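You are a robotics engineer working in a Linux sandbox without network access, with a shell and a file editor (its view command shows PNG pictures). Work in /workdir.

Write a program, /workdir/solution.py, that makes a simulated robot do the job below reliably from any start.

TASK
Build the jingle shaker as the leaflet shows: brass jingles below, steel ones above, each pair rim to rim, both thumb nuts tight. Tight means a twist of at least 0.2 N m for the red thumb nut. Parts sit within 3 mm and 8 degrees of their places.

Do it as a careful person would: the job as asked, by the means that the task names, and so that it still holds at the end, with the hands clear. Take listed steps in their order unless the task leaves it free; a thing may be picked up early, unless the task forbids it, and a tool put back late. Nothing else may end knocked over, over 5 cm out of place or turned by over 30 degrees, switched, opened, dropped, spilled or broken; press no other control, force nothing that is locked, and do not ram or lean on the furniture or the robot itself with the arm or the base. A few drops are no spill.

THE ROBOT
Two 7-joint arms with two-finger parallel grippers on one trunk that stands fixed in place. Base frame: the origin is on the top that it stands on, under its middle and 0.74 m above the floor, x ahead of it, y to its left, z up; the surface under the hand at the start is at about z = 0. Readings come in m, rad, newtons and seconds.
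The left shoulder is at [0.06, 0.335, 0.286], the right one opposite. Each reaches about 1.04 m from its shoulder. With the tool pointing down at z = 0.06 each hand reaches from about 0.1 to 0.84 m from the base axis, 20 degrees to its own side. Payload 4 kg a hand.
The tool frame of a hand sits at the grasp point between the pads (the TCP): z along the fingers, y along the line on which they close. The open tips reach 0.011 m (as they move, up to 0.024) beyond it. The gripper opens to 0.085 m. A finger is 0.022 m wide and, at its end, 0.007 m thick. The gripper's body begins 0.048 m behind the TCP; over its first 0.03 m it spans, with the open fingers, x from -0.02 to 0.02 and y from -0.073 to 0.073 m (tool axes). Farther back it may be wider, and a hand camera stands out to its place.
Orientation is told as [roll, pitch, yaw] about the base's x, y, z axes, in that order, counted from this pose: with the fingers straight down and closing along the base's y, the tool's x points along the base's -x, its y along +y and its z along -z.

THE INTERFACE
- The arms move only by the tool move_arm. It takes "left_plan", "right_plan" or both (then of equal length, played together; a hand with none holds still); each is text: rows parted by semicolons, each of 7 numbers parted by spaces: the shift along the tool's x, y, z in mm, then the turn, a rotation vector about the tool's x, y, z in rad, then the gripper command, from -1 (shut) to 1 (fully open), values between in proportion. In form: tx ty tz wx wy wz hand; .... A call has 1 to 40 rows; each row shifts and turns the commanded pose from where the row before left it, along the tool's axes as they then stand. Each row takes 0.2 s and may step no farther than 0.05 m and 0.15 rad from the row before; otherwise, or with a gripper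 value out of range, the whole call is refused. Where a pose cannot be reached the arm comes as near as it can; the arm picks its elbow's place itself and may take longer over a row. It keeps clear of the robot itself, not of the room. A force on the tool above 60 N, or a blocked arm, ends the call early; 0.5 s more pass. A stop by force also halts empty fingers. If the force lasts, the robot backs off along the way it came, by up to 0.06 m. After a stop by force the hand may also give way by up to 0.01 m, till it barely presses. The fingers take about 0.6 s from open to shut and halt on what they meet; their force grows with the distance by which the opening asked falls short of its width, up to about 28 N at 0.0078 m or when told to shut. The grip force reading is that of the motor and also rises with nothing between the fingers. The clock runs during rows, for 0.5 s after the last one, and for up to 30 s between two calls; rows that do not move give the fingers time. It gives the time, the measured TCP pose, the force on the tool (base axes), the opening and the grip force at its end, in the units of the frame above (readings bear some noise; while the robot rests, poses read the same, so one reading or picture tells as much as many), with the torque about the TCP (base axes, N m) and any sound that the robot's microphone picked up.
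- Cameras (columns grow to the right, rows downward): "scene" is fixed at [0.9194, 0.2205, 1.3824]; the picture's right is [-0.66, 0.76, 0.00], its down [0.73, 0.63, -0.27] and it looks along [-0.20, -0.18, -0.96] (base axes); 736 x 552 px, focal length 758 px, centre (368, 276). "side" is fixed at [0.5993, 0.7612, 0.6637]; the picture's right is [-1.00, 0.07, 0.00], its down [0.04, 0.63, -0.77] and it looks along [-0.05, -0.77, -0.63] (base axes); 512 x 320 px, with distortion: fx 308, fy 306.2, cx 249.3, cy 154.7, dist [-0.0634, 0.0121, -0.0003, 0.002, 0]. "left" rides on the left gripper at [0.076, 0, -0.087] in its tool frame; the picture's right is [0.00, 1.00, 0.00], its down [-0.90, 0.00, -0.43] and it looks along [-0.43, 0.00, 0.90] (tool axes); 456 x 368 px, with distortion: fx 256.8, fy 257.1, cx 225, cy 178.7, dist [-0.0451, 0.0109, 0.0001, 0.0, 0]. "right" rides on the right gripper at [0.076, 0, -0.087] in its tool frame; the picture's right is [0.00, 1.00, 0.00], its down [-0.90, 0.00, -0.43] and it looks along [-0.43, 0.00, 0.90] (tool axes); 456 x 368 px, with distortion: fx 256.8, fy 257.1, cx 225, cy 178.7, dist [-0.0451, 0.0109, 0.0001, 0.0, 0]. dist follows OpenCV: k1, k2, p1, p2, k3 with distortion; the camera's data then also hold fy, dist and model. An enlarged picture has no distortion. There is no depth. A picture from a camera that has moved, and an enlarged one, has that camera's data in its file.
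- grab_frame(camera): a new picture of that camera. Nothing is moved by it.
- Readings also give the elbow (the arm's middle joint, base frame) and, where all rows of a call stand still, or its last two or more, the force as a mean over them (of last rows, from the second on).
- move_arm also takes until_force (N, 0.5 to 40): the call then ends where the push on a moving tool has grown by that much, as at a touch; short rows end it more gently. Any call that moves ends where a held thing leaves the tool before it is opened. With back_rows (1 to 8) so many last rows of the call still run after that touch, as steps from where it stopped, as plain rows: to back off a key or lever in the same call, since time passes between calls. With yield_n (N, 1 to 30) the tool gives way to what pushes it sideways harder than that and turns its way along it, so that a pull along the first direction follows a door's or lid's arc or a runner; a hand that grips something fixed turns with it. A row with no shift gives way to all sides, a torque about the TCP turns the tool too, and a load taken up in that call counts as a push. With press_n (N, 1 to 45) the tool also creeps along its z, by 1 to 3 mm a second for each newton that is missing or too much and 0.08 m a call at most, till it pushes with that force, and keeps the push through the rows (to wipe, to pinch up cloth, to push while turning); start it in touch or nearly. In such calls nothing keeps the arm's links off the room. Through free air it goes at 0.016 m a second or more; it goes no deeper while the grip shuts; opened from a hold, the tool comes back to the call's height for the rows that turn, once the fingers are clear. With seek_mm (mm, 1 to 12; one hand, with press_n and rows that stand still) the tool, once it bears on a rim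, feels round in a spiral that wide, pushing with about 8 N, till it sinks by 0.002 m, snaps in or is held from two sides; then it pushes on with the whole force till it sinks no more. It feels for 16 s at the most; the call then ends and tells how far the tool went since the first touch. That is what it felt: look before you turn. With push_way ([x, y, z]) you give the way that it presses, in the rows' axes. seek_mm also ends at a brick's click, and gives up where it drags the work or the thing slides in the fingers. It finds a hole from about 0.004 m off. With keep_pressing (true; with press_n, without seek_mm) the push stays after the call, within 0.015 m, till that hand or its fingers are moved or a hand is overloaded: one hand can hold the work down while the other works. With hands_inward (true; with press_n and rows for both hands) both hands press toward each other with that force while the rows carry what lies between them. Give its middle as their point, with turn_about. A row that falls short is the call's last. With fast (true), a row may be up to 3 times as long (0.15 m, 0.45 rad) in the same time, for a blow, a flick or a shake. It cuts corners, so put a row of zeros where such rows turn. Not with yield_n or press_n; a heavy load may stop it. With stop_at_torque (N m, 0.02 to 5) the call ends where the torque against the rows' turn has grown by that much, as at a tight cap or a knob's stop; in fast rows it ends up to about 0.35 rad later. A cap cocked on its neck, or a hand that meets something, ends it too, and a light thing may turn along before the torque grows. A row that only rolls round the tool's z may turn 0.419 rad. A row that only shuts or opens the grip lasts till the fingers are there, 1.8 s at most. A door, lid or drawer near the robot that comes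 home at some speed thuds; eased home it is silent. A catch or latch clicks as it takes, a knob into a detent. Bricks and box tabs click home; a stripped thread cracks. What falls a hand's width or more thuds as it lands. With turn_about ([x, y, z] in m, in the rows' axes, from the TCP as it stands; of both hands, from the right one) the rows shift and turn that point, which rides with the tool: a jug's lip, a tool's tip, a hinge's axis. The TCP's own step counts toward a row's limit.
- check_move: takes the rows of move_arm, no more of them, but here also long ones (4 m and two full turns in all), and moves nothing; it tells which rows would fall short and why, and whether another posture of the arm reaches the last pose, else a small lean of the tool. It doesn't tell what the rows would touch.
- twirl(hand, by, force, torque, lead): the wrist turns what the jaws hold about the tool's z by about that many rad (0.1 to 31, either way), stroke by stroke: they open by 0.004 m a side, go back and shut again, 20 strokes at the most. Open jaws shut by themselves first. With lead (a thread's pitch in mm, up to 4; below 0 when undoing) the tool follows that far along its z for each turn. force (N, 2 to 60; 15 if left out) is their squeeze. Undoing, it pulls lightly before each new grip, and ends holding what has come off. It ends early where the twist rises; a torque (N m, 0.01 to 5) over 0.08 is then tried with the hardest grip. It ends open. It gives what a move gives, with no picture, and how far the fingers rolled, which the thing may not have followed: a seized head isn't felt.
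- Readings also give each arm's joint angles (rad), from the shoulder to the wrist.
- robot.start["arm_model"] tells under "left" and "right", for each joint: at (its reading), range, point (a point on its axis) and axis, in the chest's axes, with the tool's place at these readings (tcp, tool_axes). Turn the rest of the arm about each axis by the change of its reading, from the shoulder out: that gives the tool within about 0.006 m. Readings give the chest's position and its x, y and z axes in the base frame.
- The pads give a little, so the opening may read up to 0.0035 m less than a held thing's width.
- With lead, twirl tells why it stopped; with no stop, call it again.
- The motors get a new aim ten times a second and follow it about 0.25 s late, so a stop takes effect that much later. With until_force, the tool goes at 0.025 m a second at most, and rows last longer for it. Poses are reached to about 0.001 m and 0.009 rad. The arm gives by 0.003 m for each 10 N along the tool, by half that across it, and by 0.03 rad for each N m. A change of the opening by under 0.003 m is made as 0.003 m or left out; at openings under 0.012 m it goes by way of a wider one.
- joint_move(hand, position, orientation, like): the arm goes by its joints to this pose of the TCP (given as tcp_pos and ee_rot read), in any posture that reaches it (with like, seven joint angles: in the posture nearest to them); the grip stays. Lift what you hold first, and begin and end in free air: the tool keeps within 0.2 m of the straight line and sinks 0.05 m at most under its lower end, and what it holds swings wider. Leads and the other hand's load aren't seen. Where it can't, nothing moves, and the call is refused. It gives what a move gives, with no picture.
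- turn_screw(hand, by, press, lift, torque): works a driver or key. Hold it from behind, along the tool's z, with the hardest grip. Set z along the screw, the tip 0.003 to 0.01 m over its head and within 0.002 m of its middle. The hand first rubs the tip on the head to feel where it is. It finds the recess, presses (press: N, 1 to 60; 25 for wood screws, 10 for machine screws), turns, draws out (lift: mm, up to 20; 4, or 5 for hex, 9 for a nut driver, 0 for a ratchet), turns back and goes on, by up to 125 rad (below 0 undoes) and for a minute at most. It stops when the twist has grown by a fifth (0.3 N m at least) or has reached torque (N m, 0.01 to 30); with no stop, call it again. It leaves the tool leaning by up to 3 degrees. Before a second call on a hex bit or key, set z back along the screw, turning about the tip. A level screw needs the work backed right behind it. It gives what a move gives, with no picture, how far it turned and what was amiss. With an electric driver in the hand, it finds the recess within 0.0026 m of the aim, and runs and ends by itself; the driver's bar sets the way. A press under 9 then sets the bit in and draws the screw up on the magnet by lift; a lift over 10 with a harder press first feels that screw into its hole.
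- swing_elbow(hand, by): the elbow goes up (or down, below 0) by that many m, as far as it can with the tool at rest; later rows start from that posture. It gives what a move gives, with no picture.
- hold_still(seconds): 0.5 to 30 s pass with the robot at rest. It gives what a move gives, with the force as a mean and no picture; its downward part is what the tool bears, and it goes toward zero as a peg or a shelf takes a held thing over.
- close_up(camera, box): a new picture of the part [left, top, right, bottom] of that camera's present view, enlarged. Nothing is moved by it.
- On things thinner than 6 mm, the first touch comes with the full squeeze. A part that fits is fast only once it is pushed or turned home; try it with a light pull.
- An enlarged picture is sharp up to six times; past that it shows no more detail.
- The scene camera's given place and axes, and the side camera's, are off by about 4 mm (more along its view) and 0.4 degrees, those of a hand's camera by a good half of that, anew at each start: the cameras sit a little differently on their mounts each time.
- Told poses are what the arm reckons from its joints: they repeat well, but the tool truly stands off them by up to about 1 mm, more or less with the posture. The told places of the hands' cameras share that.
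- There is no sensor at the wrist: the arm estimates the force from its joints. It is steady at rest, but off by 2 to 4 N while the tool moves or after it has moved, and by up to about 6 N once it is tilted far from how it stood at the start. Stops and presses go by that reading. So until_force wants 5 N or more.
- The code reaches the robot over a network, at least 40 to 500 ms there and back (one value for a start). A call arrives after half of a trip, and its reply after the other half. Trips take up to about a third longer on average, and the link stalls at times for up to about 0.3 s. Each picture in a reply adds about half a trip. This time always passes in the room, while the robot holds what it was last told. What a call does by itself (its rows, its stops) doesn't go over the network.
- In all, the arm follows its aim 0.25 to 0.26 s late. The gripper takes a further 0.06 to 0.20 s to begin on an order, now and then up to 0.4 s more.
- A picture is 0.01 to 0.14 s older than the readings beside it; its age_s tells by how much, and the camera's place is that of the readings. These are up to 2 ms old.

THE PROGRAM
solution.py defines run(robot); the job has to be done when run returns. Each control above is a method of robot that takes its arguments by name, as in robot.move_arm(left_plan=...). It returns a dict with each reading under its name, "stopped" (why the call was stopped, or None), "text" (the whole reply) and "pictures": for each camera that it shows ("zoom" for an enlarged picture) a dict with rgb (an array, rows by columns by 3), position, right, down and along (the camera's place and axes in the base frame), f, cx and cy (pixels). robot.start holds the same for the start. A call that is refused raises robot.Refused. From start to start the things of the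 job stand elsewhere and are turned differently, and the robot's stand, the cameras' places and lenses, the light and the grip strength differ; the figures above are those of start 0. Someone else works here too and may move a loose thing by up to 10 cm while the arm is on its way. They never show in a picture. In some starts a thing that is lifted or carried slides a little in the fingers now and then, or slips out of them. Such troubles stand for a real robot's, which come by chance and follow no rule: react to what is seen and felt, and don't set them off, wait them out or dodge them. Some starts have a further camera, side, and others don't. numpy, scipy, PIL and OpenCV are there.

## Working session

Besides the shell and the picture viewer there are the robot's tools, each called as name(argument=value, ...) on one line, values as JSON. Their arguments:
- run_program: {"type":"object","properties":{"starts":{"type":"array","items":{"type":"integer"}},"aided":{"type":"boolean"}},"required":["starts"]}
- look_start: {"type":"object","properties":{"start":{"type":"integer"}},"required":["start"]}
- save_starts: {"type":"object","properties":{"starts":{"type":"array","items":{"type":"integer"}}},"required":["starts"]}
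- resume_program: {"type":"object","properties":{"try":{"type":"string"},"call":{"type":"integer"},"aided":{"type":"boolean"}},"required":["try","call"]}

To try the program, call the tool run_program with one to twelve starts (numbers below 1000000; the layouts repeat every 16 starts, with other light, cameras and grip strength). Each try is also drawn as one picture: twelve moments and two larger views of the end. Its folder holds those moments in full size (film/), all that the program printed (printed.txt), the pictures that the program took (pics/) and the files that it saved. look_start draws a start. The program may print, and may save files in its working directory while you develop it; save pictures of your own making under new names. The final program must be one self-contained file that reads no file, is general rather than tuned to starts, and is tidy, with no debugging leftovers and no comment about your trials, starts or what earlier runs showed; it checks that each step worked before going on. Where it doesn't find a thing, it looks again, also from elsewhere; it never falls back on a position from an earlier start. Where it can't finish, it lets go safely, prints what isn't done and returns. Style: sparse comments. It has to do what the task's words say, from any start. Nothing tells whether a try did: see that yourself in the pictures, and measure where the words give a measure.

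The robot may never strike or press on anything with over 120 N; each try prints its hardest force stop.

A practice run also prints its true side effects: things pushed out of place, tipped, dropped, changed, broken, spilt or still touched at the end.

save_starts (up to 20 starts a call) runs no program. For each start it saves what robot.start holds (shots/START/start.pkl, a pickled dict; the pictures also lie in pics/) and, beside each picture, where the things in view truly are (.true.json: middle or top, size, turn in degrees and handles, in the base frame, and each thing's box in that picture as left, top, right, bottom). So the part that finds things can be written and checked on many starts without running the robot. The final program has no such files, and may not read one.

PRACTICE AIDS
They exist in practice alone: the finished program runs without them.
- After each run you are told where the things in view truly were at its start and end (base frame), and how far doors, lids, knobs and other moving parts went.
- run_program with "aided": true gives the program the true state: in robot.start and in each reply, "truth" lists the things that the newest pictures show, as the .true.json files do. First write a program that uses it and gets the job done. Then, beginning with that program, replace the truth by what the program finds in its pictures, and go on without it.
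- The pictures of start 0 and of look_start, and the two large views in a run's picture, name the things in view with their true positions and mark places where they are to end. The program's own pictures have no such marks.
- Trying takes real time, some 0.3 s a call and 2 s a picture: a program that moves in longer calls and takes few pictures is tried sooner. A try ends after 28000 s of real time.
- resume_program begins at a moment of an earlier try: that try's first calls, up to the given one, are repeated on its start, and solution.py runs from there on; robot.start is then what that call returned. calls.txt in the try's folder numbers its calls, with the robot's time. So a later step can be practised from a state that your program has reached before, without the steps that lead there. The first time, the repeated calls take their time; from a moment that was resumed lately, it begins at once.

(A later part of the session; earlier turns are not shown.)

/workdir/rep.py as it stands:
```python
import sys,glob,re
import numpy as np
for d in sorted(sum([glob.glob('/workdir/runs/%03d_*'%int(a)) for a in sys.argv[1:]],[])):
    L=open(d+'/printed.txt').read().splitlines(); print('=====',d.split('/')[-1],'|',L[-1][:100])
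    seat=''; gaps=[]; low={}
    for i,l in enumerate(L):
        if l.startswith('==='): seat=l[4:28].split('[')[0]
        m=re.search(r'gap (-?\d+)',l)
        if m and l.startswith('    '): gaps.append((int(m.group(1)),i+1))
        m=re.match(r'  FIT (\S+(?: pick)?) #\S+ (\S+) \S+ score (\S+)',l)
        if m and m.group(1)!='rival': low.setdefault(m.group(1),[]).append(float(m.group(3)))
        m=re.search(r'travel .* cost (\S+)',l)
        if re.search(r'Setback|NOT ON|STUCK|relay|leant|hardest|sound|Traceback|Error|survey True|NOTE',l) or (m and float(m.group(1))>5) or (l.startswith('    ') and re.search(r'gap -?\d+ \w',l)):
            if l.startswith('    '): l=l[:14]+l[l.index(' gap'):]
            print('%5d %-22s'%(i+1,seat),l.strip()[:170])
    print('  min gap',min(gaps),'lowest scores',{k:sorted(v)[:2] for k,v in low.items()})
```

```bash
cd /workdir; python rep.py 20; grep -n -E "SEAT|inspect|way |relay|Setback|NOTE" runs/020_start3/printed.txt | cut -c1-150 | head -170
```

```text
===== 020_start3 | The shaker is built and both nuts are tight.
    7                        travel right [ 0.47 -0.42  0.39] cost 6.9 6
   64                        NOTE meeting 2.5502
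  151 SEAT 1 brass cup       NOTE DROP [ 0.4736 -0.0617  0.0484]
  154 SEAT 1 brass cup       Setback: dropped on purpose
  212 SEAT 2 brass cup       survey True (0.9921919703483582, array([ 0.5025, -0.065 ,  0.    ]), 3.0) True
  247 SEAT 2 brass cup       NOTE meeting 2.4664
  295 SEAT 3 brass dome      Setback: the fingers slid over the dome
  352 SEAT 4 brass dome      NOTE DROP [ 0.5292 -0.0698  0.0436]
  355 SEAT 4 brass dome      Setback: dropped on purpose
  416 SEAT 5 brass dome      Setback: the fingers slid over the dome
  441 SEAT 5 brass dome      r 675.0 [0 gap 103 stopped in row 4 (right hand): the held thing left the tool; the commanded pose is now the
  442 SEAT 5 brass dome      Setback: stopped in row 4 (right hand): the held thing left the tool; the commanded pose is now the measured one
  466 SEAT 5 brass dome      Setback: the fingers slid over the dome
  532 SEAT 6 black spacer    NOTE DROP [ 0.4139 -0.0532  0.069 ]
  535 SEAT 6 black spacer    Setback: dropped on purpose
  572 SEAT 6 black spacer    NOT ON True 0.0004 0.0013
  651 SEAT 8 yellow rail     NOT ON True 0.0005 0.0206
  725 SEAT 10 steel cup      NOTE DROP [ 0.4742 -0.064   0.0844]
  728 SEAT 10 steel cup      Setback: dropped on purpose
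  916 SEAT 15 black spacer   NOTE DROP [ 0.4735 -0.0636  0.105 ]
  919 SEAT 15 black spacer   Setback: dropped on purpose
  941 SEAT 15 black spacer   relay 2.1942 8.49 right [0.01  0.    0.018] 1.5716 [0.5787 0.014  0.01  ] [-0.866  0.5    0.   ]
  947 SEAT 15 black spacer   Setback: the spacer is not where it was
  970 SEAT 15 black spacer   relay 2.1939 8.49 right [0.01  0.    0.018] 1.5716 [0.5787 0.014  0.01  ] [-0.866  0.5    0.   ]
  976 SEAT 15 black spacer   Setback: the spacer is not where it was
  987 SEAT 15 black spacer   relay 2.376 7.4104 right [0.01  0.    0.018] 1.5716 [0.5687 0.079  0.01  ] [-0.866  0.5    0.   ]
  993 SEAT 15 black spacer   Setback: the spacer is not where it was
 1114 SEAT 18 red nut        NOTE DROP [ 0.4624 -0.0622  0.111 ]
 1117 SEAT 18 red nut        Setback: dropped on purpose
 1145 SEAT 18 red nut        NOT ON True 0.0007 0.0053
 1147 SEAT 18 red nut        NOTE caught 243 0.5797 0.5121
 1168 SEAT 19 red nut        relay 49.667 0.0156 right [0.0023 0.     0.0143] 2.5416 [0.56   0.0775 0.015 ] [-0.  0.  1.]
 1171 SEAT 19 red nut        r 1699.2 [ gap 126 stopped in row 12 (right hand): the force on the tool changed by as much as was asked; the
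 1172 SEAT 19 red nut        Setback: stopped in row 12 (right hand): the force on the tool changed by as much as was asked; the commanded pose now lies on the row's line, as far along as the tool go
 1286 TIGHTEN t 1752.4       l 1908.9 [ gap 41 stopped in row 5 (left hand): the torque grew by the amount asked; the commanded pose is n
 1288 TIGHTEN t 1752.4       l 1912.5 [ gap 38 stopped in row 3 (left hand): the torque grew by the amount asked; the commanded pose is n
 1289 TIGHTEN t 1752.4       NOTE proofs 1 0.0059
 1299 TIGHTEN t 1752.4       l 1924.8 [ gap 37 stopped in row 3 (left hand): the torque grew by the amount asked; the commanded pose is n
 1301 TIGHTEN t 1752.4       l 1927.7 [ gap 37 stopped in row 3 (left hand): the torque grew by the amount asked; the commanded pose is n
 1302 TIGHTEN t 1752.4       NOTE proofs 2 0.0
 1367 TIGHTEN t 1934.0       r 2071.2 [ gap 120 stopped in row 3 (right hand): the torque grew by the amount asked; the commanded pose is
 1369 TIGHTEN t 1934.0       r 2074.7 [ gap 112 stopped in row 3 (right hand): the torque grew by the amount asked; the commanded pose is
 1370 TIGHTEN t 1934.0       NOTE proofs 1 0.0061
 1382 TIGHTEN t 1934.0       r 2091.5 [ gap 118 stopped in row 3 (right hand): the torque grew by the amount asked; the commanded pose is
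 1384 TIGHTEN t 1934.0       r 2094.6 [ gap 117 stopped in row 3 (right hand): the torque grew by the amount asked; the commanded pose is
 1385 TIGHTEN t 1934.0       NOTE proofs 2 0.0003
  min gap (24, 270) lowest scores {'sight_frame': [0.6, 0.61], 'inspect': [0.21, 0.35], 'before pick': [0.17, 0.2], 'hold': [0.61, 0.7], 'post': [0.72, 0.72], 'seat': [0.62, 0.68], 'nut': [0.84, 0.89]}
48:  FIT inspect #20 dome brass score 0.80 [ 519.6 -259.4   20.3] d [-0.4  0.6  2.4] tilt 0.3 
52:  FIT inspect #21 cup brass score 0.86 [ 593.7 -271.9   26.9] d [-1.3 -1.9  4.2] tilt 0.7 
64:NOTE meeting 2.5502
86:=== SEAT 0 brass cup [-0.056   0.      0.0234] t 146.5
90:  FIT inspect #25 dome brass score 0.89 [400.   48.9   1.8] d [ 0.2 -0.2 -4.6] tilt 0.5 
96:  FIT inspect #26 dome brass score 0.78 [ 506.8 -334.4   20.1] d [-0.7  0.6  2.2] tilt 0.1 
100:  FIT inspect #27 cup brass score 0.85 [ 581.  -347.    26.7] d [-1.5  0.5  4. ] tilt 0.9 
101:way 0.0302 right [0.     0.     0.0169] 0.0
125:=== SEAT 1 brass cup [0.     0.     0.0234] t 189.8
129:  FIT inspect #34 dome brass score 0.80 [ 494.4 -409.2   20.4] d [-0.6 -1.7  2.5] tilt 0.3 
133:  FIT inspect #35 cup brass score 0.82 [ 568.4 -421.9   26.9] d [-1.6 -1.9  4.2] tilt 0.8 
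134:way 0.0531 right [0.     0.     0.0169] 0.0
151:NOTE DROP [ 0.4736 -0.0617  0.0484]
154:Setback: dropped on purpose
162:  FIT inspect #40 cup brass score 0.79 [474.7 -60.9  23.5] d [1.1 0.8 0.1] tilt 0.4 
163:way 0.2563 right [0.     0.     0.0169] 0.0
187:=== SEAT 2 brass cup [0.056  0.     0.0234] t 274.9
217:  FIT inspect #57 dome brass score 0.21 [395.6  56.7  19.8] d [-13.3  -9.5   0.6] tilt 67.1 
221:  FIT inspect #58 dome brass score 0.89 [399.9  48.9   1.7] d [-0.1 -0.1 -0.1] tilt 0.4 
227:  FIT inspect #59 dome brass score 0.79 [ 519.4 -259.3   20.2] d [-0.2  0.  -0.2] tilt 0.3 
231:  FIT inspect #60 dome brass score 0.80 [ 507.3 -334.2   20.2] d [0.5 0.2 0. ] tilt 0.3 
235:  FIT inspect #61 dome brass score 0.81 [ 494.4 -409.3   20.4] d [-0.1 -0.1  0. ] tilt 0.2 
247:NOTE meeting 2.4664
274:=== SEAT 3 brass dome [-0.056  0.     0.024] t 425.5
280:  FIT inspect #69 dome brass score 0.89 [400.1  48.7   1.8] d [ 0.2 -0.1  0.1] tilt 0.4 
281:way 0.325 right [-0.0105  0.      0.021 ] 2.9416
295:Setback: the fingers slid over the dome
304:  FIT inspect #72 dome brass score 0.80 [ 519.4 -259.3   19.9] d [-0.   0.  -0.3] tilt 0.2 
305:way 0.0273 right [0.     0.     0.0169] 0.0
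330:=== SEAT 4 brass dome [0.    0.    0.024] t 505.9
334:  FIT inspect #79 dome brass score 0.79 [ 506.8 -334.3   20.2] d [-0.5 -0.1  0.1] tilt 0.2 
335:way 0.0192 right [0.     0.     0.0169] 0.0
352:NOTE DROP [ 0.5292 -0.0698  0.0436]
355:Setback: dropped on purpose
363:  FIT inspect #84 cup brass score 0.36 [490.  -62.1  60. ] d [18.3 -0.6 38.1] tilt 65.2 
367:  FIT inspect #85 dome brass score 0.73 [525.7 -64.3  27.2] d [-3.7  5.5  8.5] tilt 6.4 
368:way 0.2145 right [0.     0.     0.0169] 2.9716
395:=== SEAT 5 brass dome [0.056 0.    0.024] t 596.7
401:  FIT inspect #92 dome brass score 0.89 [399.2  48.    1.9] d [ -3.3   3.  -16. ] tilt 0.4 
402:way 0.3744 right [-0.0105  0.      0.021 ] 2.9416
416:Setback: the fingers slid over the dome
425:  FIT inspect #95 dome brass score 0.89 [399.1  47.1   2. ] d [ -3.4   2.1 -15.9] tilt 0.4 
426:way 0.3693 right [-0.0105  0.      0.021 ] 2.9416
442:Setback: stopped in row 4 (right hand): the held thing left the tool; the commanded pose is now the measured one
451:  FIT inspect #98 dome brass score 0.89 [399.1  46.8   1.9] d [ -3.4   1.8 -16. ] tilt 0.4 
452:way 0.3746 right [-0.0105  0.      0.021 ] 2.9416
466:Setback: the fingers slid over the dome
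475:  FIT inspect #101 dome brass score 0.88 [398.1  46.5   2. ] d [ -4.4   4.  -15.9] tilt 0.4 
476:way 0.3632 right [-0.0105  0.      0.021 ] 2.9416
506:=== SEAT 6 black spacer [-0.108  0.     0.044] t 785.9
512:  FIT inspect #108 spacer black score 0.93 [536.3 100.8  25.8] d [ 1.3  3.2 -7.2] tilt 0.1 
513:way 0.029 right [0.    0.    0.012] 0.0
532:NOTE DROP [ 0.4139 -0.0532  0.069 ]
535:Setback: dropped on purpose
543:  FIT inspect #113 spacer black score 0.46 [475.  -37.5  28.8] d [-0.2 12.7 -0.7] tilt 96.5 
547:  FIT inspect #114 spacer black score 0.42 [538.9 -47.4  25.9] d [ 8.4 11.7 -3.9] tilt 95.4 
551:  FIT inspect #115 spacer black score 0.81 [412.3 -56.4  43.3] d [-5.5 -2.6 -0.7] tilt 0.2 
552:way 0.1857 right [0.    0.    0.012] 0.0
588:=== SEAT 7 black spacer [0.108 0.    0.044] t 896.3
594:  FIT inspect #126 spacer black score 0.95 [588.6 114.3  26.1] d [ 1.1  4.3 -6.9] tilt 0.2 
595:way 0.2306 right [0.001  0.     0.0121] 2.9716
621:=== SEAT 8 yellow rail [0.    0.    0.054] t 942.1
627:  FIT inspect #133 rail yellow score 0.78 [529.4 304.7  33.1] d [ 6.9 -2.8  8.1] tilt 0.8 yaw 175.59
628:way 1.2888 left [0.0006 0.     0.0137] 2.9716
668:=== SEAT 9 steel cup [-0.056   0.      0.0594] t 1012.3
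674:  FIT inspect #142 cup steel score 0.89 [ 444.1 -246.6   27.8] d [1.6 0.9 5.1] tilt 0.2 
675:way 0.0145 right [0.     0.     0.0169] 0.0
699:=== SEAT 10 steel cup [0.     0.     0.0594] t 1048.8
703:  FIT inspect #149 dome steel score 0.86 [ 369.6 -233.9   20.5] d [-0.4  1.1  2.6] tilt 0.3 
707:  FIT inspect #150 cup steel score 0.86 [ 431.4 -321.9   27.8] d [1.4 0.6 5.1] tilt 0.5 
708:way 0.0193 right [0.     0.     0.0169] 0.0
725:NOTE DROP [ 0.4742 -0.064   0.0844]
728:Setback: dropped on purpose
736:  FIT inspect #155 cup steel score 0.84 [473.6 -60.6  59.8] d [-0.6  3.5  0.4] tilt 0.4 
737:way 0.1212 right [0.     0.     0.0169] 0.0
761:=== SEAT 11 steel cup [0.056  0.     0.0594] t 1123.8
765:  FIT inspect #162 dome steel score 0.35 [469.1 -46.5  29.3] d [ 3.3 11.8 10.2] tilt 66.3 
769:  FIT inspect #163 dome steel score 0.87 [ 357.1 -309.2   20.7] d [-0.4  0.8  2.8] tilt 0.3 
773:  FIT inspect #164 cup steel score 0.85 [ 418.9 -396.9   27.7] d [-1.1  0.6  5. ] tilt 0.6 
774:way 0.0457 right [0.     0.     0.0169] 0.0
798:=== SEAT 12 steel dome [-0.056  0.     0.06 ] t 1165.8
802:  FIT inspect #171 dome steel score 0.87 [ 369.4 -234.    20.5] d [-0.3 -0.1 -0.1] tilt 0.3 
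803:way 0.1293 right [0.     0.     0.0169] 2.9716
828:=== SEAT 13 steel dome [0.   0.   0.06] t 1198.8
832:  FIT inspect #178 dome steel score 0.87 [ 357.  -309.3   20.5] d [-0.2 -0.1 -0.1] tilt 0.3 
833:way 0.1402 right [0.     0.     0.0169] 2.9716
858:=== SEAT 14 steel dome [0.056 0.    0.06 ] t 1232.3
862:  FIT inspect #185 dome steel score 0.87 [ 344.3 -384.1   20.4] d [-3.2 -1.6  2.5] tilt 0.1 
863:way 0.1945 right [0.     0.     0.0169] 2.9716
888:=== SEAT 15 black spacer [-0.108  0.     0.08 ] t 1266.9
894:  FIT inspect #192 spacer black score 0.89 [568.7 244.3  33.6] d [ 3.8 -0.7  0.6] tilt 0.1 
895:way 0.7223 right [0.0019 0.     0.0123] 2.8116
916:NOTE DROP [ 0.4735 -0.0636  0.105 ]
919:Setback: dropped on purpose
927:  FIT inspect #197 spacer black score 0.53 [482.5 -64.6  76.5] d [-0.1 -0.5  0.3] tilt 44.9 
931:  FIT inspect #198 spacer black score 0.46 [541.1 -55.3  75.6] d [10.6  4.9 11.2] tilt 101.6 
935:  FIT inspect #199 spacer black score 0.51 [416.2 -59.8  77.1] d [-0.1  6.8  5.9] tilt 71.0 
939:  FIT inspect #200 spacer black score 0.56 [601.2 -64.   76.9] d [15.2  5.3 11.9] tilt 98.8 
940:way 22.8841 right [0.0019 0.     0.0123] 2.8116
941:relay 2.1942 8.49 right [0.01  0.    0.018] 1.5716 [0.5787 0.014  0.01  ] [-0.866  0.5    0.   ]
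947:Setback: the spacer is not where it was
956:  FIT inspect #203 spacer black score 0.54 [482.4 -64.3  77.1] d [-0.1 -0.2  0.8] tilt 44.3 
960:  FIT inspect #204 spacer black score 0.40 [543.7 -45.8  70. ] d [12.9 14.2  4.2] tilt 95.3 
964:  FIT inspect #205 spacer black score 0.52 [416.4 -60.1  76.8] d [0.1 6.6 5.9] tilt 72.6 
968:  FIT inspect #206 spacer black score 0.58 [601.3 -64.   77. ] d [15.3  5.3 12. ] tilt 99.0 
969:way 22.7702 right [0.0019 0.     0.0123] 2.8116
970:relay 2.1939 8.49 right [0.01  0.    0.018] 1.5716 [0.5787 0.014  0.01  ] [-0.866  0.5    0.   ]
976:Setback: the spacer is not where it was
985:  FIT inspect #209 spacer black score 0.58 [487.3 -37.1  72.2] d [11.7 13.8  6.6] tilt 95.8 
986:way 22.0719 right [0.0048 0.     0.0092] 2.6416
987:relay 2.376 7.4104 right [0.01  0.    0.018] 1.5716 [0.5687 0.079  0.01  ] [-0.866  0.5    0.   ]
993:Setback: the spacer is not where it was
1002:  FIT inspect #212 spacer black score 0.56 [483.2 -64.5  77.6] d [ 0.5 -0.3  1.5] tilt 45.4 
1003:way 0.5763 right [0.0019 0.     0.0123] 2.8116
1028:=== SEAT 16 black spacer [0.108 0.    0.08 ] t 1507.3
1034:  FIT inspect #219 spacer black score 0.90 [654.8 215.1  34.1] d [ 2.3 -2.4  1.1] tilt 0.0 
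1035:way 0.1683 left [0.001  0.     0.0121] 2.9716
1060:=== SEAT 17 green rail [0.   0.   0.09] t 1547.3
1064:  FIT inspect #226 rail green score 0.84 [535.2 372.3  31.5] d [ 5.3 -2.7  6.5] tilt 0.7 yaw 175.64
1065:way 0.8299 left [0.0006 0.     0.0137] 2.9716
1090:=== SEAT 18 red nut [-0.108   0.      0.1118] t 1591.5
1094:  FIT inspect #232 nut red score 0.98 [496.1 256.7  23.7] d [ 3.6  1.7 -3.8] tilt 0.1 
1095:way 0.4496 right [0.0013 0.     0.0138] 2.8116
1114:NOTE DROP [ 0.4624 -0.0622  0.111 ]
1117:Setback: dropped on purpose
1125:  FIT inspect #237 nut red score 0.89 [462.6 -62.9 105.6] d [-11.6   1.4   0.6] tilt 0.4 
1126:way 0.023 right [0.     0.     0.0136] 0.0
1147:NOTE caught 243 0.5797 0.5121
1162:=== SEAT 19 red nut [0.108  0.     0.1118] t 1676.5
1166:  FIT inspect #249 nut red score 0.57 [447.6 -55.6  19.6] d [ 7.5 13.3 -3.5] tilt 65.8 
1167:way 54.9211 right [0.0019 0.     0.0141] 2.6416
1168:relay 49.667 0.0156 right [0.0023 0.     0.0143] 2.5416 [0.56   0.0775 0.015 ] [-0.  0.  1.]
1172:Setback: stopped in row 12 (right hand): the force on the tool changed by as much as was asked; the commanded pose now lies on the row's line, as
1181:  FIT inspect #251 nut red score 0.95 [336.9 250.   15.5] d [ -0.7   5.  -12. ] tilt 0.3 
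1182:way 0.0507 right [0.     0.     0.0136] 0.0
1289:NOTE proofs 1 0.0059
1302:NOTE proofs 2 0.0
1370:NOTE proofs 1 0.0061
1385:NOTE proofs 2 0.0003
```

```bash
cd /workdir && ls -l --time-style=full-iso runs/019_start12 runs/020_start3 | cut -c25-120 | head -50; ls -l --time-style=full-iso solution.py; sed -n '1,46p;280,296p;426,442p;476,505p' runs/020_start3/printed.txt | sed -E 's/q \[.*gap [0-9-]+//' | cut -c1-170
```

```text
   16022 1970-01-01 00:00:00.000000000 +0000 calls.txt
    4096 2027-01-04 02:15:34.817655113 +0000 film
 1577472 1970-01-01 00:00:00.000000000 +0000 film.png
 2205069 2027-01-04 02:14:32.645652841 +0000 log.pkl
    4096 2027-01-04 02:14:32.366567890 +0000 pics
   40077 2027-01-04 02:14:51.877653544 +0000 printed.txt
   86196 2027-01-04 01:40:30.607044588 +0000 solution.py
   10799 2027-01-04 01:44:34.855992000 +0000 state_19_816.pkl
   10799 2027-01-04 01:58:52.400727106 +0000 state_20_1045.pkl
   10799 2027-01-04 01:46:38.191416868 +0000 state_20_885.pkl



    24236 1970-01-01 00:00:00.000000000 +0000 calls.txt
     4096 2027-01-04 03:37:35.241834951 +0000 film
  1323836 1970-01-01 00:00:00.000000000 +0000 film.png
 20073358 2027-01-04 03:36:21.025832238 +0000 log.pkl
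    20480 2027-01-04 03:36:20.795894364 +0000 pics
   180403 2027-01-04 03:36:38.157832865 +0000 printed.txt
    86715 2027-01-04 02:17:32.859482911 +0000 solution.py
    10765 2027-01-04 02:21:32.229668177 +0000 state_00_146.pkl
    10765 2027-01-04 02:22:53.378895057 +0000 state_01_189.pkl
    10765 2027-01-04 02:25:28.675230181 +0000 state_02_274.pkl
    10765 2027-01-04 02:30:49.012892457 +0000 state_03_425.pkl
    10765 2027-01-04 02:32:54.826105848 +0000 state_04_505.pkl
    10765 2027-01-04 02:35:53.397699652 +0000 state_05_596.pkl
    10765 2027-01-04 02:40:58.364279447 +0000 state_06_785.pkl
    10765 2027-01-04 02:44:17.322275378 +0000 state_07_896.pkl
    10765 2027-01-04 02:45:21.925720431 +0000 state_08_942.pkl
    10765 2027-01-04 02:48:20.638084375 +0000 state_09_1012.pkl
    10765 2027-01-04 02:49:26.928481274 +0000 state_10_1048.pkl
    10765 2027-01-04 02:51:05.157363869 +0000 state_11_1123.pkl
    10765 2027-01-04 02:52:11.865161093 +0000 state_12_1165.pkl
    10765 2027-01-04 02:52:50.718188087 +0000 state_13_1198.pkl
    10765 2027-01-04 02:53:31.490326857 +0000 state_14_1232.pkl
    10765 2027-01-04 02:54:20.473988477 +0000 state_15_1266.pkl
    10765 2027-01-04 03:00:13.523187614 +0000 state_16_1507.pkl
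    10765 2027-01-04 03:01:14.149709160 +0000 state_17_1547.pkl
    10765 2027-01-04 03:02:33.421916345 +0000 state_18_1591.pkl
    10765 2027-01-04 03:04:45.807920275 +0000 state_19_1676.pkl
    10765 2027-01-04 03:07:03.362490746 +0000 state_20_1752.pkl
    10765 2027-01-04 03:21:48.430998501 +0000 state_20_1934.pkl
-rw-r--r-- 1 agent agent 86715 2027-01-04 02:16:48.834653126 +0000 solution.py
    l 1.4 [0.4379 0.1398 0.3607] e [-0.3  0.4  0.7] [ 0 -2  0] F [ 2.4 -3.2 -1.4] Tz -0.11 w 0.0605 0.1   
    r 2.9 [ 0.4665 -0.2796  0.36  ] e [0.1 0.3 0. ] [0 0 0] F [ 1.1 -0.4  0.8] Tz 0.01 w 0.0601 0.1   
  travel left [0.47 0.42 0.39] cost 2.5 6
    l 8.6 [0.4698 0.4196 0.3883] e [-0.2 -0.4 -1.7] [-3 -1  1] F [-0.2 -3.8 -0.6] Tz 0.03 w 0.0605 0.0   
  elbow 0.1923 [ 0.4665 -0.2796  0.36  ]
  elbow 0.0565 [ 0.4666 -0.2798  0.3598]
  travel right [ 0.47 -0.42  0.39] cost 6.9 6
    r 16.9 [ 0.4698 -0.4198  0.3885] e [-0.2  0.2 -1.5] [ 4 -3  1] F [ 2.3  0.6 -0.8] Tz 0.01 w 0.0601 0.0   
survey False (0.9886742830276489, array([ 0.51  , -0.0675,  0.    ]), 2.975) True
loose yellow 1.00 (0.535 0.305); green 0.94 (0.540 0.372); brass 0.77 (0.573 -0.420); brass 0.74 (0.585 -0.345); brass 0.74 (0.498 -0.408); brass 0.73 (0.598 -0.273); bra
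  travel right [ 0.5361 -0.0936  0.1977] cost 0.0 1
    r 31.0 [ 0.5357 -0.0939  0.1965] e [-0.4 -0.3 -1.2] [ 1 -5  0] F [ 0.3 -1.3  1.3] Tz 0.0 w 0.0561 0.1   
    r 32.1 [ 0.5357 -0.0937  0.1965] e [-0.4 -0.1 -1.2] [ 2 -5  0] F [ 0.2 -1.1  1. ] Tz -0.02 w 0.0561 0.2   
  FIT sight_frame #1 frame None score 0.77 [499.4 -64.2   0. ] d [-10.6   3.3   0. ] tilt 0.0 yaw 171.23
  travel right [ 0.5335 -0.05    0.1977] cost 0.0 1
    r 36.5 [ 0.5334 -0.0498  0.1966] e [-0.1  0.2 -1.1] [0 0 2] F [ 1.3 -0.8  0.9] Tz 0.07 w 0.0561 0.0   
    r 37.6 [ 0.5335 -0.0499  0.1968] e [-0.   0.1 -0.9] [0 0 0] F [ 1.5 -0.8  1.1] Tz 0.07 w 0.0561 0.0   
  FIT sight_frame #4 frame None score 0.78 [499.5 -66.6   0. ] d [ 0.1 -2.5  0. ] tilt 0.0 yaw 171.41
  travel right [ 0.4854 -0.0325  0.1977] cost 0.0 1
    r 41.9 [ 0.4848 -0.0331  0.1977] e [-0.6 -0.6  0. ] [ 0 -4  3] F [ 1.2 -0.3  0.1] Tz 0.01 w 0.0561 0.1   
    r 43.0 [ 0.4853 -0.0322  0.1975] e [-0.1  0.3 -0.2] [-1 -3  2] F [ 1.1 -0.2  0.6] Tz 0.01 w 0.0561 0.0   
  FIT sight_frame #7 frame None score 0.82 [502.5 -67.5   0. ] d [ 2.9 -0.9  0. ] tilt 0.0 yaw 171.32
calibrate right [ 1.2805 -0.9969 -0.8184  3.377  -6.0998 12.4231] [ 0.5013 -0.0654  0.    ] 2.9779 0.7668 0.7614
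  elbow 0.115 [ 0.4853 -0.0322  0.1975]
  elbow 0.0272 [ 0.4853 -0.0326  0.197 ]
  travel right [ 0.47 -0.42  0.39] cost 0.0 1
    r 50.5 [ 0.4699 -0.4198  0.3896] e [-0.1  0.2 -0.4] [2 0 0] F [0.7 1.  0.5] Tz -0.03 w 0.0561 0.0   
  travel left [ 0.4957 -0.0787  0.2015] cost 0.0 1
    l 54.8 [ 0.4962 -0.0788  0.2005] e [ 0.5 -0.1 -1. ] [-1 -2 -2] F [-0.5 -2.3 -0.4] Tz -0.05 w 0.0563 0.0   
    l 55.9 [ 0.4963 -0.079   0.2009] e [ 0.6 -0.3 -0.6] [-2 -4  1] F [-0.9 -2.4 -0.9] Tz -0.05 w 0.0563 0.0   
  FIT sight_frame #10 frame None score 0.61 [503.9 -69.    0. ] d [ 2.6 -3.6 -0. ] tilt 0.0 yaw 171.87
  travel left [ 0.5141 -0.0792  0.2015] cost 0.0 1
    l 60.2 [ 0.5143 -0.0796  0.2006] e [ 0.2 -0.4 -0.9] [ 2 -2  2] F [ 0.2 -2.8 -1. ] Tz 0.0 w 0.0563 0.0   
    l 61.3 [ 0.5145 -0.0794  0.2008] e [ 0.4 -0.2 -0.7] [ 1 -4  0] F [ 0.2 -2.8 -1.1] Tz 0.0 w 0.0563 0.0   
  FIT sight_frame #13 frame None score 0.66 [504.6 -64.8  -0. ] d [ 0.8  4.3 -0. ] tilt 0.0 yaw 171.69
  travel left [ 0.5307 -0.0387  0.1977] cost 0.0 1
    l 65.8 [ 0.5311 -0.0394  0.1966] e [ 0.4 -0.7 -1.1] [ 1 -1 -1] F [-0.2 -3.4 -0.4] Tz -0.02 w 0.0563 0.1   
    l 67.0 [ 0.5308 -0.0392  0.1979] e [ 0.1 -0.5  0.2] [ 1 -1 -3] F [-0.5 -2.5 -0.2] Tz -0.04 w 0.0563 0.0   
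  FIT sight_frame #16 frame None score 0.64 [499.4 -61.   -0. ] d [-5.2  3.7 -0. ] tilt 0.0 yaw 171.77
calibrate left [ 1.4161  2.0382 -4.3497 -3.8539  7.7156 -3.2212] [ 0.5011 -0.0654 -0.    ] 2.9999 0.8202 0.7931
  travel left [0.47 0.42 0.39] cost 0.0 1
    l 71.9 [0.4707 0.4204 0.3899] e [ 0.7  0.4 -0.1] [2 2 3] F [ 0.3 -2.2  1.9] Tz -0.01 w 0.0563 0.0   
scene mount [  0.3463  -2.3694  -5.1641   3.8269  -0.7143 -11.0476] 0.9087
loose yellow 1.00 (0.525 0.307); green 0.95 (0.530 0.375); brass 0.76 (0.570 -0.420); brass 0.74 (0.495 -0.408); brass 0.74 (0.583 -0.348); brass 0.73 (0.595 -0.270); bra
  travel right [ 0.5354 -0.26    0.147 ] cost 0.0 1
    r 78.4 [ 0.5351 -0.2598  0.1464] e [-0.3  0.2 -0.6] [-5  5  2] F [1.4 0.2 1.2] Tz 0.0 w 0.0561 0.0   
  FIT inspect #69 dome brass score 0.89 [400.1  48.7   1.8] d [ 0.2 -0.1  0.1] tilt 0.4 
way 0.325 right [-0.0105  0.      0.021 ] 2.9416
  travel left [0.47 0.42 0.39] cost 0.0 1
    l 434.1 [0.4694 0.42   0.391 ] e [-0.6  0.   1. ] [-1  5  3] F [ 1.4 -2.   0.1] Tz 0.03 w 0.0561 0.1   
  travel right [0.406  0.0502 0.0652] cost 0.0 1
    r 437.4 [0.4062 0.0504 0.1363] e [ 0.2  0.2 -0.4] [1 0 0] F [0.9 0.7 1.6] Tz 0.03 w 0.0561 0.0   
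    r 441.2 [0.4061 0.0509 0.0646] e [ 0.1  0.7 -0.6] [0 1 1] F [1.4 0.  1.7] Tz 0.05 w 0.0561 0.1   
    r 442.3 [0.4061 0.0509 0.0646] e [ 0.1  0.7 -0.6] [1 0 1] F [1.8 0.1 1.8] Tz 0.05 w 0.0561 0.1   
  FIT before pick #70 dome brass score 0.82 [399.8  48.8   1.3] d [-0.3  0.  -0.5] tilt 0.5 
    r 444.1 [0.406  0.0503 0.0381] e [ 0.2 -0.1 -0.1] [ 0 -1  0] F [0.2 0.8 2.2] Tz 0.03 w 0.0561 0.0   
    r 445.6 [0.4058 0.0504 0.038 ] e [-0.   0.1 -0.2] [ 0 -1  0] F [0.1 0.8 2.3] Tz 0.03 w 0.048 0.1   
    r 446.7 [0.406  0.0505 0.0262] e [ 0.2  0.1 -0. ] [ 0 -1  0] F [ 0.8 -0.7  1.1] Tz -0.08 w 0.048 0.0   
    r 448.4 [0.406  0.0505 0.023 ] e [0.2 0.1 2.8] [ 0 -1  0] F [-1.  -1.7  6.9] Tz -0.12 w 0.0484 0.4   
    r 450.1 [0.4062 0.0512 0.0239] e [0.4 0.8 3.7] [ 0 -1  2] F [-1.4 -1.7  7.9] Tz -0.11 w 0.0431 1.9   
    r 451.6 [0.4053 0.0503 0.0262] e [-0.5 -0.1 -1. ] [ 0 -1  0] F [-0.1 -1.   0.1] Tz -0.03 w 0.0425 0.1   
Setback: the fingers slid over the dome
    r 456.8 [0.4049 0.0508 0.1402] e [-0.9  0.4 -0.5] [ 0 -1  0] F [1.4 0.2 0.8] Tz 0.02 w 0.0425 0.0   
way 0.3693 right [-0.0105  0.      0.021 ] 2.9416
  travel left [0.47 0.42 0.39] cost 0.0 1
    l 655.2 [0.4695 0.4197 0.3906] e [-0.5 -0.3  0.6] [1 5 3] F [ 1.  -1.6  0.2] Tz -0.04 w 0.0561 0.1   
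  travel right [0.405  0.0486 0.0652] cost 0.0 1
    r 658.6 [0.4052 0.0494 0.1401] e [ 0.2  0.8 -0.5] [-2  2 -2] F [0.3 0.3 1.2] Tz -0.07 w 0.0563 0.1   
    r 662.5 [0.4045 0.0491 0.0651] e [-0.5  0.5 -0.1] [-2  2 -2] F [0.4 0.6 1.5] Tz 0.08 w 0.0563 0.1   
    r 663.6 [0.4043 0.0493 0.0654] e [-0.7  0.7  0.2] [ 0  2 -2] F [0.2 0.6 1.2] Tz 0.06 w 0.0563 0.0   
  FIT before pick #96 dome brass score 0.82 [399.2  47.1   1. ] d [ 0.1 -0.  -1. ] tilt 0.5 
    r 665.3 [0.4048 0.0489 0.0383] e [-0.3  0.2  0.1] [ 7  1 -2] F [ 0.7 -1.7  0.9] Tz 0.08 w 0.0563 0.0   
    r 667.1 [0.4048 0.0491 0.0384] e [-0.2  0.3  0.2] [-3  0 -2] F [ 0.2 -1.7  0.8] Tz 0.04 w 0.0475 0.0   
    r 668.2 [0.4046 0.0493 0.0263] e [-0.5  0.6  0.1] [-2  0 -3] F [1.9 0.5 1.5] Tz 0.02 w 0.0475 0.0   
    r 669.3 [0.4045 0.0494 0.0264] e [-0.6  0.7  0.2] [-2  0 -3] F [1.9 0.7 1.5] Tz 0.02 w 0.0475 0.0   
    r 670.4 [0.4045 0.0494 0.0264] e [-0.6  0.7  0.2] [-2  0 -3] F [2.  0.5 1.5] Tz 0.03 w 0.0475 0.0   
    r 672.1 [0.4047 0.049  0.0232] e [-0.4  0.3  3. ] [-2  0 -3] F [ 0.4 -0.1  6. ] Tz -0.03 w 0.0475 0.0   
    r 673.6 [0.4048 0.0497 0.0237] e [-0.3  1.   3.5] [ 0  1 -2] F [-0.3 -0.5  8.3] Tz -0.02 w 0.0429 2.5   
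    r 675.0 [0.4049 0.0485 0.0269] e [-0.2 -0.2 -0.3] [-2  0 -3] F [1.5 0.3 0. ] Tz -0.06 w 0.0416 0.1  stopped in row 4 (right hand): the held thing left the tool; the c
Setback: stopped in row 4 (right hand): the held thing left the tool; the commanded pose is now the measured one
way 0.3632 right [-0.0105  0.      0.021 ] 2.9416
  travel left [0.47 0.42 0.39] cost 0.0 1
    l 749.0 [0.4696 0.4208 0.391 ] e [-0.4  0.8  1. ] [1 7 3] F [ 1.7 -2.6 -0.1] Tz -0.05 w 0.0561 0.0   
  travel right [0.404  0.0479 0.0652] cost 0.0 1
    r 752.4 [0.4033 0.0486 0.1401] e [-0.7  0.7 -0.9] [-3  0  0] F [ 0.4 -0.2  0.2] Tz 0.0 w 0.0561 0.0   
    r 756.3 [0.4035 0.0489 0.0655] e [-0.5  1.   0.3] [ 2 -1 -1] F [1.2 0.2 1. ] Tz 0.02 w 0.0561 0.1   
    r 757.4 [0.403  0.0477 0.0655] e [-1.  -0.2  0.3] [ 2 -1  1] F [ 1.6 -0.2  0.6] Tz 0.04 w 0.0561 0.1   
  FIT before pick #102 dome brass score 0.82 [398.   46.4   1. ] d [-0.1 -0.1 -1. ] tilt 0.5 
    r 759.1 [0.4028 0.0481 0.038 ] e [-1.1  0.1 -0.2] [ 1 -2  0] F [ 0.  -0.9  0.7] Tz -0.06 w 0.0561 0.0   
    r 760.7 [0.4028 0.048  0.0381] e [-0.8 -0.  -0.1] [ 0 -2  0] F [ 0.  -0.8  0.9] Tz -0.06 w 0.048 0.1   
    r 761.8 [0.4034 0.0484 0.0264] e [-0.5  0.4  0.2] [ 1 -2  0] F [1.  0.6 1.5] Tz 0.02 w 0.048 0.0   
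    r 763.7 [0.4034 0.0486 0.023 ] e [-0.5  0.6  2.8] [ 1 -2  0] F [-1.2 -1.7  7.4] Tz 0.08 w 0.048 0.5   
    r 765.2 [0.4038 0.0491 0.0239] e [-0.1  1.1  3.7] [ 1 -2  2] F [-1.1 -1.5  8.1] Tz 0.1 w 0.0425 9.0   
    r 766.8 [0.4034 0.0484 0.0275] e [-0.5  0.4  0.3] [ 1 -2  0] F [-0.3 -0.7  1.2] Tz -0.03 w 0.0425 7.8   
    r 768.3 [0.403  0.0485 0.0471] e [-0.9  0.5 -0.1] [ 1 -2  0] F [ 1.  -0.7  0.4] Tz -0.02 w 0.0425 8.0   
  travel right [ 0.4239 -0.0596  0.1482] cost 0.0 1
    r 771.2 [ 0.4237 -0.0595  0.148 ] e [-0.2  0.1 -0.2] [0 2 0] F [ 0.  -0.4  0. ] Tz 0.08 w 0.0425 8.2   
    r 772.3 [ 0.4238 -0.0595  0.1482] e [-0.1  0.1 -0. ] [-2  2  0] F [ 0.  -0.3  0.1] Tz 0.08 w 0.0425 7.6   
  FIT sight_frame #103 frame None score 0.79 [500.7 -66.8   0. ] d [ 0.8 -0.3 -0. ] tilt 0.0 yaw 170.42
  FIT hold #104 dome brass score 0.75 [418.1 -60.2 125.1] d [ 0.5 -0.1 -0.8] tilt 0.8 
  FIT post #105 frame None score 0.78 [501. -67.   0.] d [ 1.  -0.4 -0. ] tilt 0.0 yaw 170.49
    r 774.7 [ 0.4513 -0.0564  0.1482] e [ 0.   0.4 -0. ] [ 3 -1  4] F [1.4 0.3 0.7] Tz 0.01 w 0.0425 7.3   
    r 776.4 [ 0.4511 -0.0567  0.111 ] e [-0.2  0.1  0.1] [ 3 -1  3] F [ 0.7 -1.2  0.2] Tz 0.02 w 0.0425 8.0   
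    r 778.5 [ 0.4513 -0.057   0.0996] e [ 0.  -0.2 -0.3] [1 0 3] F [ 0.8 -1.3  1.3] Tz 0.05 w 0.0425 7.4   
  FIT hold #106 dome brass score 0.70 [445.6 -58.1  77.1] d [-0.1 -0.2  0.5] tilt 0.6 
    r 782.0 [ 0.4509 -0.0565  0.0497] e [-0.4  0.3  0.4] [1 0 3] F [ 0.8 -1.2  0.8] Tz 0.09 w 0.0425 7.9   
    r 783.6 [ 0.451  -0.0564  0.0498] e [-0.3  0.4  0.5] [1 0 3] F [ 1.  -1.   0.9] Tz 0.09 w 0.0517 0.1   
    r 785.9 [ 0.4509 -0.0569  0.14  ] e [-0.4 -0.1  0.3] [ 3 -1  3] F [ 0.8 -0.8  0.4] Tz 0.02 w 0.0517 0.0   
  FIT seat #107 dome brass score 0.79 [445.7 -57.4  26. ] d [-0.   0.3  2. ] tilt 1.0 
  FIT   rival #- cup None score 0.60 [445.7 -57.4  25.9] d [ 0.   0.4 -2.9] tilt 1.0 
```

```bash
cd /workdir && sed -n '562,587p;638,666p;1135,1160p' runs/020_start3/printed.txt | sed -E 's/q \[.*gap [0-9-]+//' | cut -c1-170
```

```text
  travel right [ 0.582  -0.0944  0.155 ] cost 0.0 1
    r 871.6 [ 0.5819 -0.0947  0.154 ] e [-0.1 -0.3 -1. ] [ 1 -2  1] F [1.6 0.  0.6] Tz -0.12 w 0.02 34.4   
    r 872.8 [ 0.582  -0.0947  0.1554] e [-0.  -0.3  0.4] [ 1 -2  1] F [ 1.4 -0.7  0.3] Tz -0.12 w 0.02 33.6   
  FIT sight_frame #117 frame None score 0.84 [501.5 -65.7   0. ] d [ 0.7  1.7 -0. ] tilt 0.0 yaw 170.57
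  FIT hold #118 spacer black score 0.75 [581.5 -95.4 145. ] d [-0.3 -0.7  1.6] tilt 1.2 
  FIT post #119 frame None score 0.84 [501.4 -65.9   0. ] d [ 0.7  1.5 -0. ] tilt 0.0 yaw 170.67
    r 875.0 [ 0.6088 -0.0826  0.1547] e [ 0.1  0.1 -0.3] [1 0 2] F [ 0.6 -0.1  0.2] Tz -0.1 w 0.02 33.6   
    r 876.3 [ 0.6084 -0.0827  0.1406] e [-0.3  0.   0.2] [1 0 2] F [ 1.6 -0.7  0.6] Tz -0.02 w 0.02 33.8   
    r 878.4 [ 0.6087 -0.0823  0.135 ] e [-0.   0.4  5.6] [1 0 2] F [-1.4 -1.3  7.8] Tz -0.03 w 0.02 33.6   
  FIT hold #120 spacer black score 0.79 [608.2 -82.9 124.8] d [0.2 0.  0.3] tilt 0.1 
NOT ON True 0.0004 0.0013
    r 880.2 [ 0.6087 -0.0826  0.1539] e [-0.   0.1  0.3] [1 0 2] F [ 0.  -0.4  0.2] Tz -0.11 w 0.02 33.8   
  travel right [ 0.5832 -0.0923  0.1536] cost 0.0 1
    r 881.3 [ 0.5828 -0.0929  0.1537] e [-0.4 -0.6  0.1] [ 1 -1  2] F [ 1.7 -0.3 -0.1] Tz 0.0 w 0.02 33.9   
    r 882.4 [ 0.583  -0.0926  0.1536] e [-0.2 -0.3  0. ] [ 1 -1  2] F [ 1.7 -0.5  0.1] Tz 0.01 w 0.02 34.2   
  FIT sight_frame #121 frame None score 0.84 [501.5 -65.6   0. ] d [ 0.1  0.4 -0. ] tilt 0.0 yaw 170.67
  FIT hold #122 spacer black score 0.78 [582.3 -93.2 143.3] d [-0.2  0.1 -0.1] tilt 0.3 
  FIT post #123 frame None score 0.83 [501.5 -66.    0. ] d [ 0.1 -0.  -0. ] tilt 0.0 yaw 170.81
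    r 884.6 [ 0.6095 -0.0822  0.1539] e [0.7 0.4 0.3] [-2  2  1] F [1.3 0.  0.8] Tz 0.06 w 0.02 33.6   
    r 886.0 [ 0.6086 -0.0821  0.1403] e [-0.2  0.5  0. ] [-2  0  1] F [0.3 0.3 0.3] Tz 0.01 w 0.02 33.6   
    r 888.1 [ 0.6082 -0.0822  0.1292] e [-0.6  0.4 -0.1] [-2  0  1] F [ 0.8 -0.1  1.1] Tz 0.01 w 0.02 33.9   
  FIT hold #124 spacer black score 0.77 [607.9 -82.4 119.3] d [0.4 0.4 0.4] tilt 0.3 
    r 892.4 [ 0.6087 -0.0826  0.0542] e [-0.1 -0.  -0.6] [-2  0  1] F [ 1.  -0.5 -0.1] Tz -0.08 w 0.02 33.8   
    r 894.0 [ 0.6087 -0.0826  0.0544] e [-0.1 -0.  -0.4] [-2  0  1] F [ 1.  -0.6  0.1] Tz -0.08 w 0.0288 0.2   
    r 896.3 [ 0.6087 -0.0826  0.1406] e [-0.1 -0.  -0.1] [-2  0  1] F [ 0.5 -1.  -0.3] Tz -0.04 w 0.0288 0.2   
  FIT seat #125 spacer black score 0.85 [608.2 -83.4  43.2] d [ 0.1 -0.2 -0.8] tilt 0.1 
  elbow 0.0901 [0.5261 0.3044 0.0662]
  elbow 0.0727 [0.5259 0.3045 0.0657]
  travel left [ 0.5447 -0.0306  0.2171] cost 0.0 1
    l 968.9 [ 0.5446 -0.0309  0.2169] e [-0.1 -0.3 -0.2] [-3  5  0] F [-0.5 -0.6 -0.3] Tz 0.0 w 0.0323 33.9   
    l 970.0 [ 0.5447 -0.0305  0.2171] e [ 0.   0.1 -0. ] [-4  3  2] F [-0.5 -0.6 -0.2] Tz -0.01 w 0.0323 34.5   
  FIT sight_frame #135 frame None score 0.85 [501.6 -66.8   0. ] d [0.7 2.3 0. ] tilt 0.0 yaw 172.00
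  FIT hold #135 rail yellow score 0.93 [548.4 -30.9 202.2] d [ 1.   0.1 -1.5] tilt 0.8 yaw 170.81
  FIT post #136 frame None score 0.86 [501.7 -66.9   0. ] d [0.8 2.3 0. ] tilt 0.0 yaw 172.03
    l 972.2 [ 0.4988 -0.0659  0.2181] e [0.6 0.8 1. ] [ 2 -1 -2] F [ 2.  -1.1 -0.4] Tz -0.04 w 0.0323 34.1   
    l 974.9 [ 0.4983 -0.067   0.1288] e [ 0.1 -0.3 -0.2] [ 1 -1 -2] F [ 0.2 -2.1  0.6] Tz 0.08 w 0.0323 34.1   
    l 977.0 [ 0.4987 -0.0671  0.1199] e [ 0.5 -0.4 -0.1] [ 0 -1  1] F [ 0.5 -2.4 -0.4] Tz 0.15 w 0.0323 34.3   
    l 985.3 [ 0.4985 -0.0678  0.1152] e [ 0.3 -1.1  8.2] [-3 -1 -3] F [-1.8 -1.  12. ] Tz 0.11 w 0.0323 33.9   
  FIT hold #137 rail yellow score 0.85 [501.7 -67.7 100.5] d [-0.3  0.2  0.3] tilt 1.3 yaw 171.90
NOT ON True 0.0005 0.0206
    l 987.8 [ 0.4977 -0.0671  0.1789] e [-0.5 -0.4  0.5] [ 0 -1 -2] F [ 1.6 -1.5 -0.9] Tz 0.11 w 0.0323 33.8   
  travel left [ 0.5445 -0.0282  0.2116] cost 0.0 1
    l 989.3 [ 0.5439 -0.0283  0.212 ] e [-0.6 -0.1  0.4] [2 5 2] F [-0.8 -4.4 -0.4] Tz 0.13 w 0.0323 33.5   
    l 990.4 [ 0.5447 -0.0284  0.2117] e [ 0.2 -0.2  0.1] [2 5 2] F [ 0.5 -4.  -0.1] Tz 0.12 w 0.0323 34.1   
  FIT sight_frame #138 frame None score 0.85 [501.2 -67.1   0. ] d [-0.5 -0.2 -0. ] tilt 0.0 yaw 171.82
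  FIT hold #138 rail yellow score 0.91 [547.6 -28.1 196.4] d [ 0.  -0.1 -0.6] tilt 0.5 yaw 172.14
  FIT post #139 frame None score 0.85 [501.4 -67.2   0. ] d [-0.4 -0.3  0. ] tilt 0.0 yaw 171.78
    l 992.7 [ 0.4985 -0.0675  0.2116] e [ 0.2 -0.1 -0. ] [ 3 -2  0] F [ 1.8 -2.4  0.3] Tz 0.07 w 0.0323 33.5   
    l 995.5 [ 0.4982 -0.0677  0.1289] e [-0.1 -0.3 -0.4] [ 3 -2 -1] F [ 1.1 -2.6  0.7] Tz 0.08 w 0.0323 34.1   
    l 997.4 [ 0.4982 -0.0675  0.1202] e [-0.1 -0.1 -0.1] [ 3 -2  1] F [ 0.6 -2.3  2.1] Tz 0.16 w 0.0319 33.8   
    l 1005.7 [ 0.4983 -0.0676  0.1066] e [-0.  -0.2 -0.7] [ 3 -2 -1] F [ 1.2 -0.8  1.7] Tz 0.17 w 0.0319 34.3   
  FIT hold #140 rail yellow score 0.89 [501.5 -67.7  92.4] d [ 0.1 -0.3  1.1] tilt 0.6 yaw 171.82
    l 1008.6 [ 0.4979 -0.068   0.0702] e [-0.4 -0.6  0.4] [ 2 -4  0] F [ 0.3 -2.4  0.9] Tz 0.11 w 0.0319 33.4   
    l 1010.2 [ 0.4979 -0.068   0.0701] e [-0.4 -0.6  0.3] [ 2 -4 -1] F [ 0.  -2.7  1.6] Tz 0.12 w 0.0416 0.1   
    l 1012.3 [ 0.4978 -0.0675  0.1412] e [-0.5 -0.1  0.4] [ 2 -4 -1] F [ 1.1 -3.7  0.2] Tz 0.16 w 0.0416 0.1   
  travel right [ 0.5863 -0.1024  0.1456] cost 0.0 1
    r 1655.6 [ 0.5867 -0.1024  0.1454] e [ 0.4  0.  -0.2] [ 0 -3 -2] F [ 0.1 -0.1  0.7] Tz -0.05 w 0.0264 33.9   
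    r 1656.7 [ 0.5865 -0.1023  0.1457] e [0.2 0.1 0.1] [ 0 -3 -2] F [0.  0.  0.7] Tz -0.05 w 0.0264 34.2   
  FIT sight_frame #239 frame None score 0.74 [502.8 -67.2  -0. ] d [ 1.   1.7 -0. ] tilt 0.0 yaw 170.44
  FIT hold #240 nut red score 0.86 [ 586.4 -103.   131. ] d [-0.1 -0.7 -1.1] tilt 0.3 
  FIT post #241 frame None score 0.84 [502.7 -67.2  -0. ] d [0.9 1.7 0. ] tilt 0.0 yaw 170.43
    r 1659.0 [ 0.6092 -0.0846  0.145 ] e [-0.2 -0.1 -0.6] [0 2 1] F [0.1 0.  1.3] Tz -0.08 w 0.0264 33.8   
    r 1660.3 [ 0.6098 -0.0846  0.1338] e [ 0.4 -0.1  0.1] [-1  0  1] F [ 1.5 -0.1  1.3] Tz -0.05 w 0.0264 33.6   
    r 1662.0 [ 0.6093 -0.0843  0.1289] e [-0.1  0.2  2.2] [-1  0  1] F [-0.5 -0.6  5.5] Tz -0.02 w 0.0264 33.9   
  FIT hold #242 nut red score 0.87 [609.7 -84.7 114.6] d [0.6 0.3 0.4] tilt 0.3 
NOT ON True 0.0007 0.0053
    r 1664.0 [ 0.6096 -0.0844  0.1367] e [ 0.3 -0.1 -0.2] [-1  0  1] F [0.9 0.3 0.6] Tz -0.04 w 0.0264 33.4   
NOTE caught 243 0.5797 0.5121
    r 1665.5 [ 0.6094 -0.0845  0.1468] e [ 0.1 -0.2  0.3] [1 1 1] F [-0.6  0.5  0.5] Tz 0.05 w 0.0264 34.2   
  travel right [ 0.5869 -0.1003  0.1466] cost 0.0 1
    r 1666.6 [ 0.587  -0.1005  0.147 ] e [ 0.1 -0.2  0.4] [ 1 -5  4] F [-0.4  1.   1.7] Tz 0.0 w 0.0264 33.9   
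    r 1667.7 [ 0.5871 -0.1005  0.1469] e [ 0.2 -0.2  0.3] [ 1 -5  4] F [-0.2  1.1  1.8] Tz -0.01 w 0.0264 33.8   
  FIT sight_frame #244 frame None score 0.73 [503.2 -67.3  -0. ] d [ 0.4 -0.2 -0. ] tilt 0.0 yaw 170.45
  FIT hold #245 nut red score 0.84 [ 587.  -101.2  132.3] d [-0.6 -0.4 -0.3] tilt 0.4 
  FIT post #246 frame None score 0.82 [503.1 -67.3  -0. ] d [ 0.3 -0.2  0. ] tilt 0.0 yaw 170.44
    r 1670.2 [ 0.6093 -0.0843  0.146 ] e [-0.3  0.3 -0.6] [ 1 -3  3] F [-0.4  0.3  1.6] Tz 0.02 w 0.0264 34.2   
    r 1671.6 [ 0.6096 -0.0847  0.1335] e [-0.  -0.1 -0.1] [ 2 -2  3] F [-0.7  1.   1. ] Tz -0.03 w 0.0264 33.7   
    r 1673.3 [ 0.6096 -0.0846  0.1263] e [-0.   0.  -0.3] [ 2 -2  3] F [0.5 1.  0.3] Tz -0.06 w 0.0264 34.0   
  FIT hold #247 nut red score 0.89 [609.8 -84.9 112.6] d [0.3 0.3 0.9] tilt 0.6 
    r 1675.4 [ 0.6097 -0.0844  0.127 ] e [0.1 0.2 0.4] [ 2 -2 -6] F [ 1.   0.9 -0.1] Tz -0.04 w 0.0356 0.0   
    r 1676.5 [ 0.6094 -0.0848  0.14  ] e [-0.2 -0.2  0. ] [ 2 -2 -6] F [0.1 0.8 0.7] Tz -0.08 w 0.0356 0.1   
```

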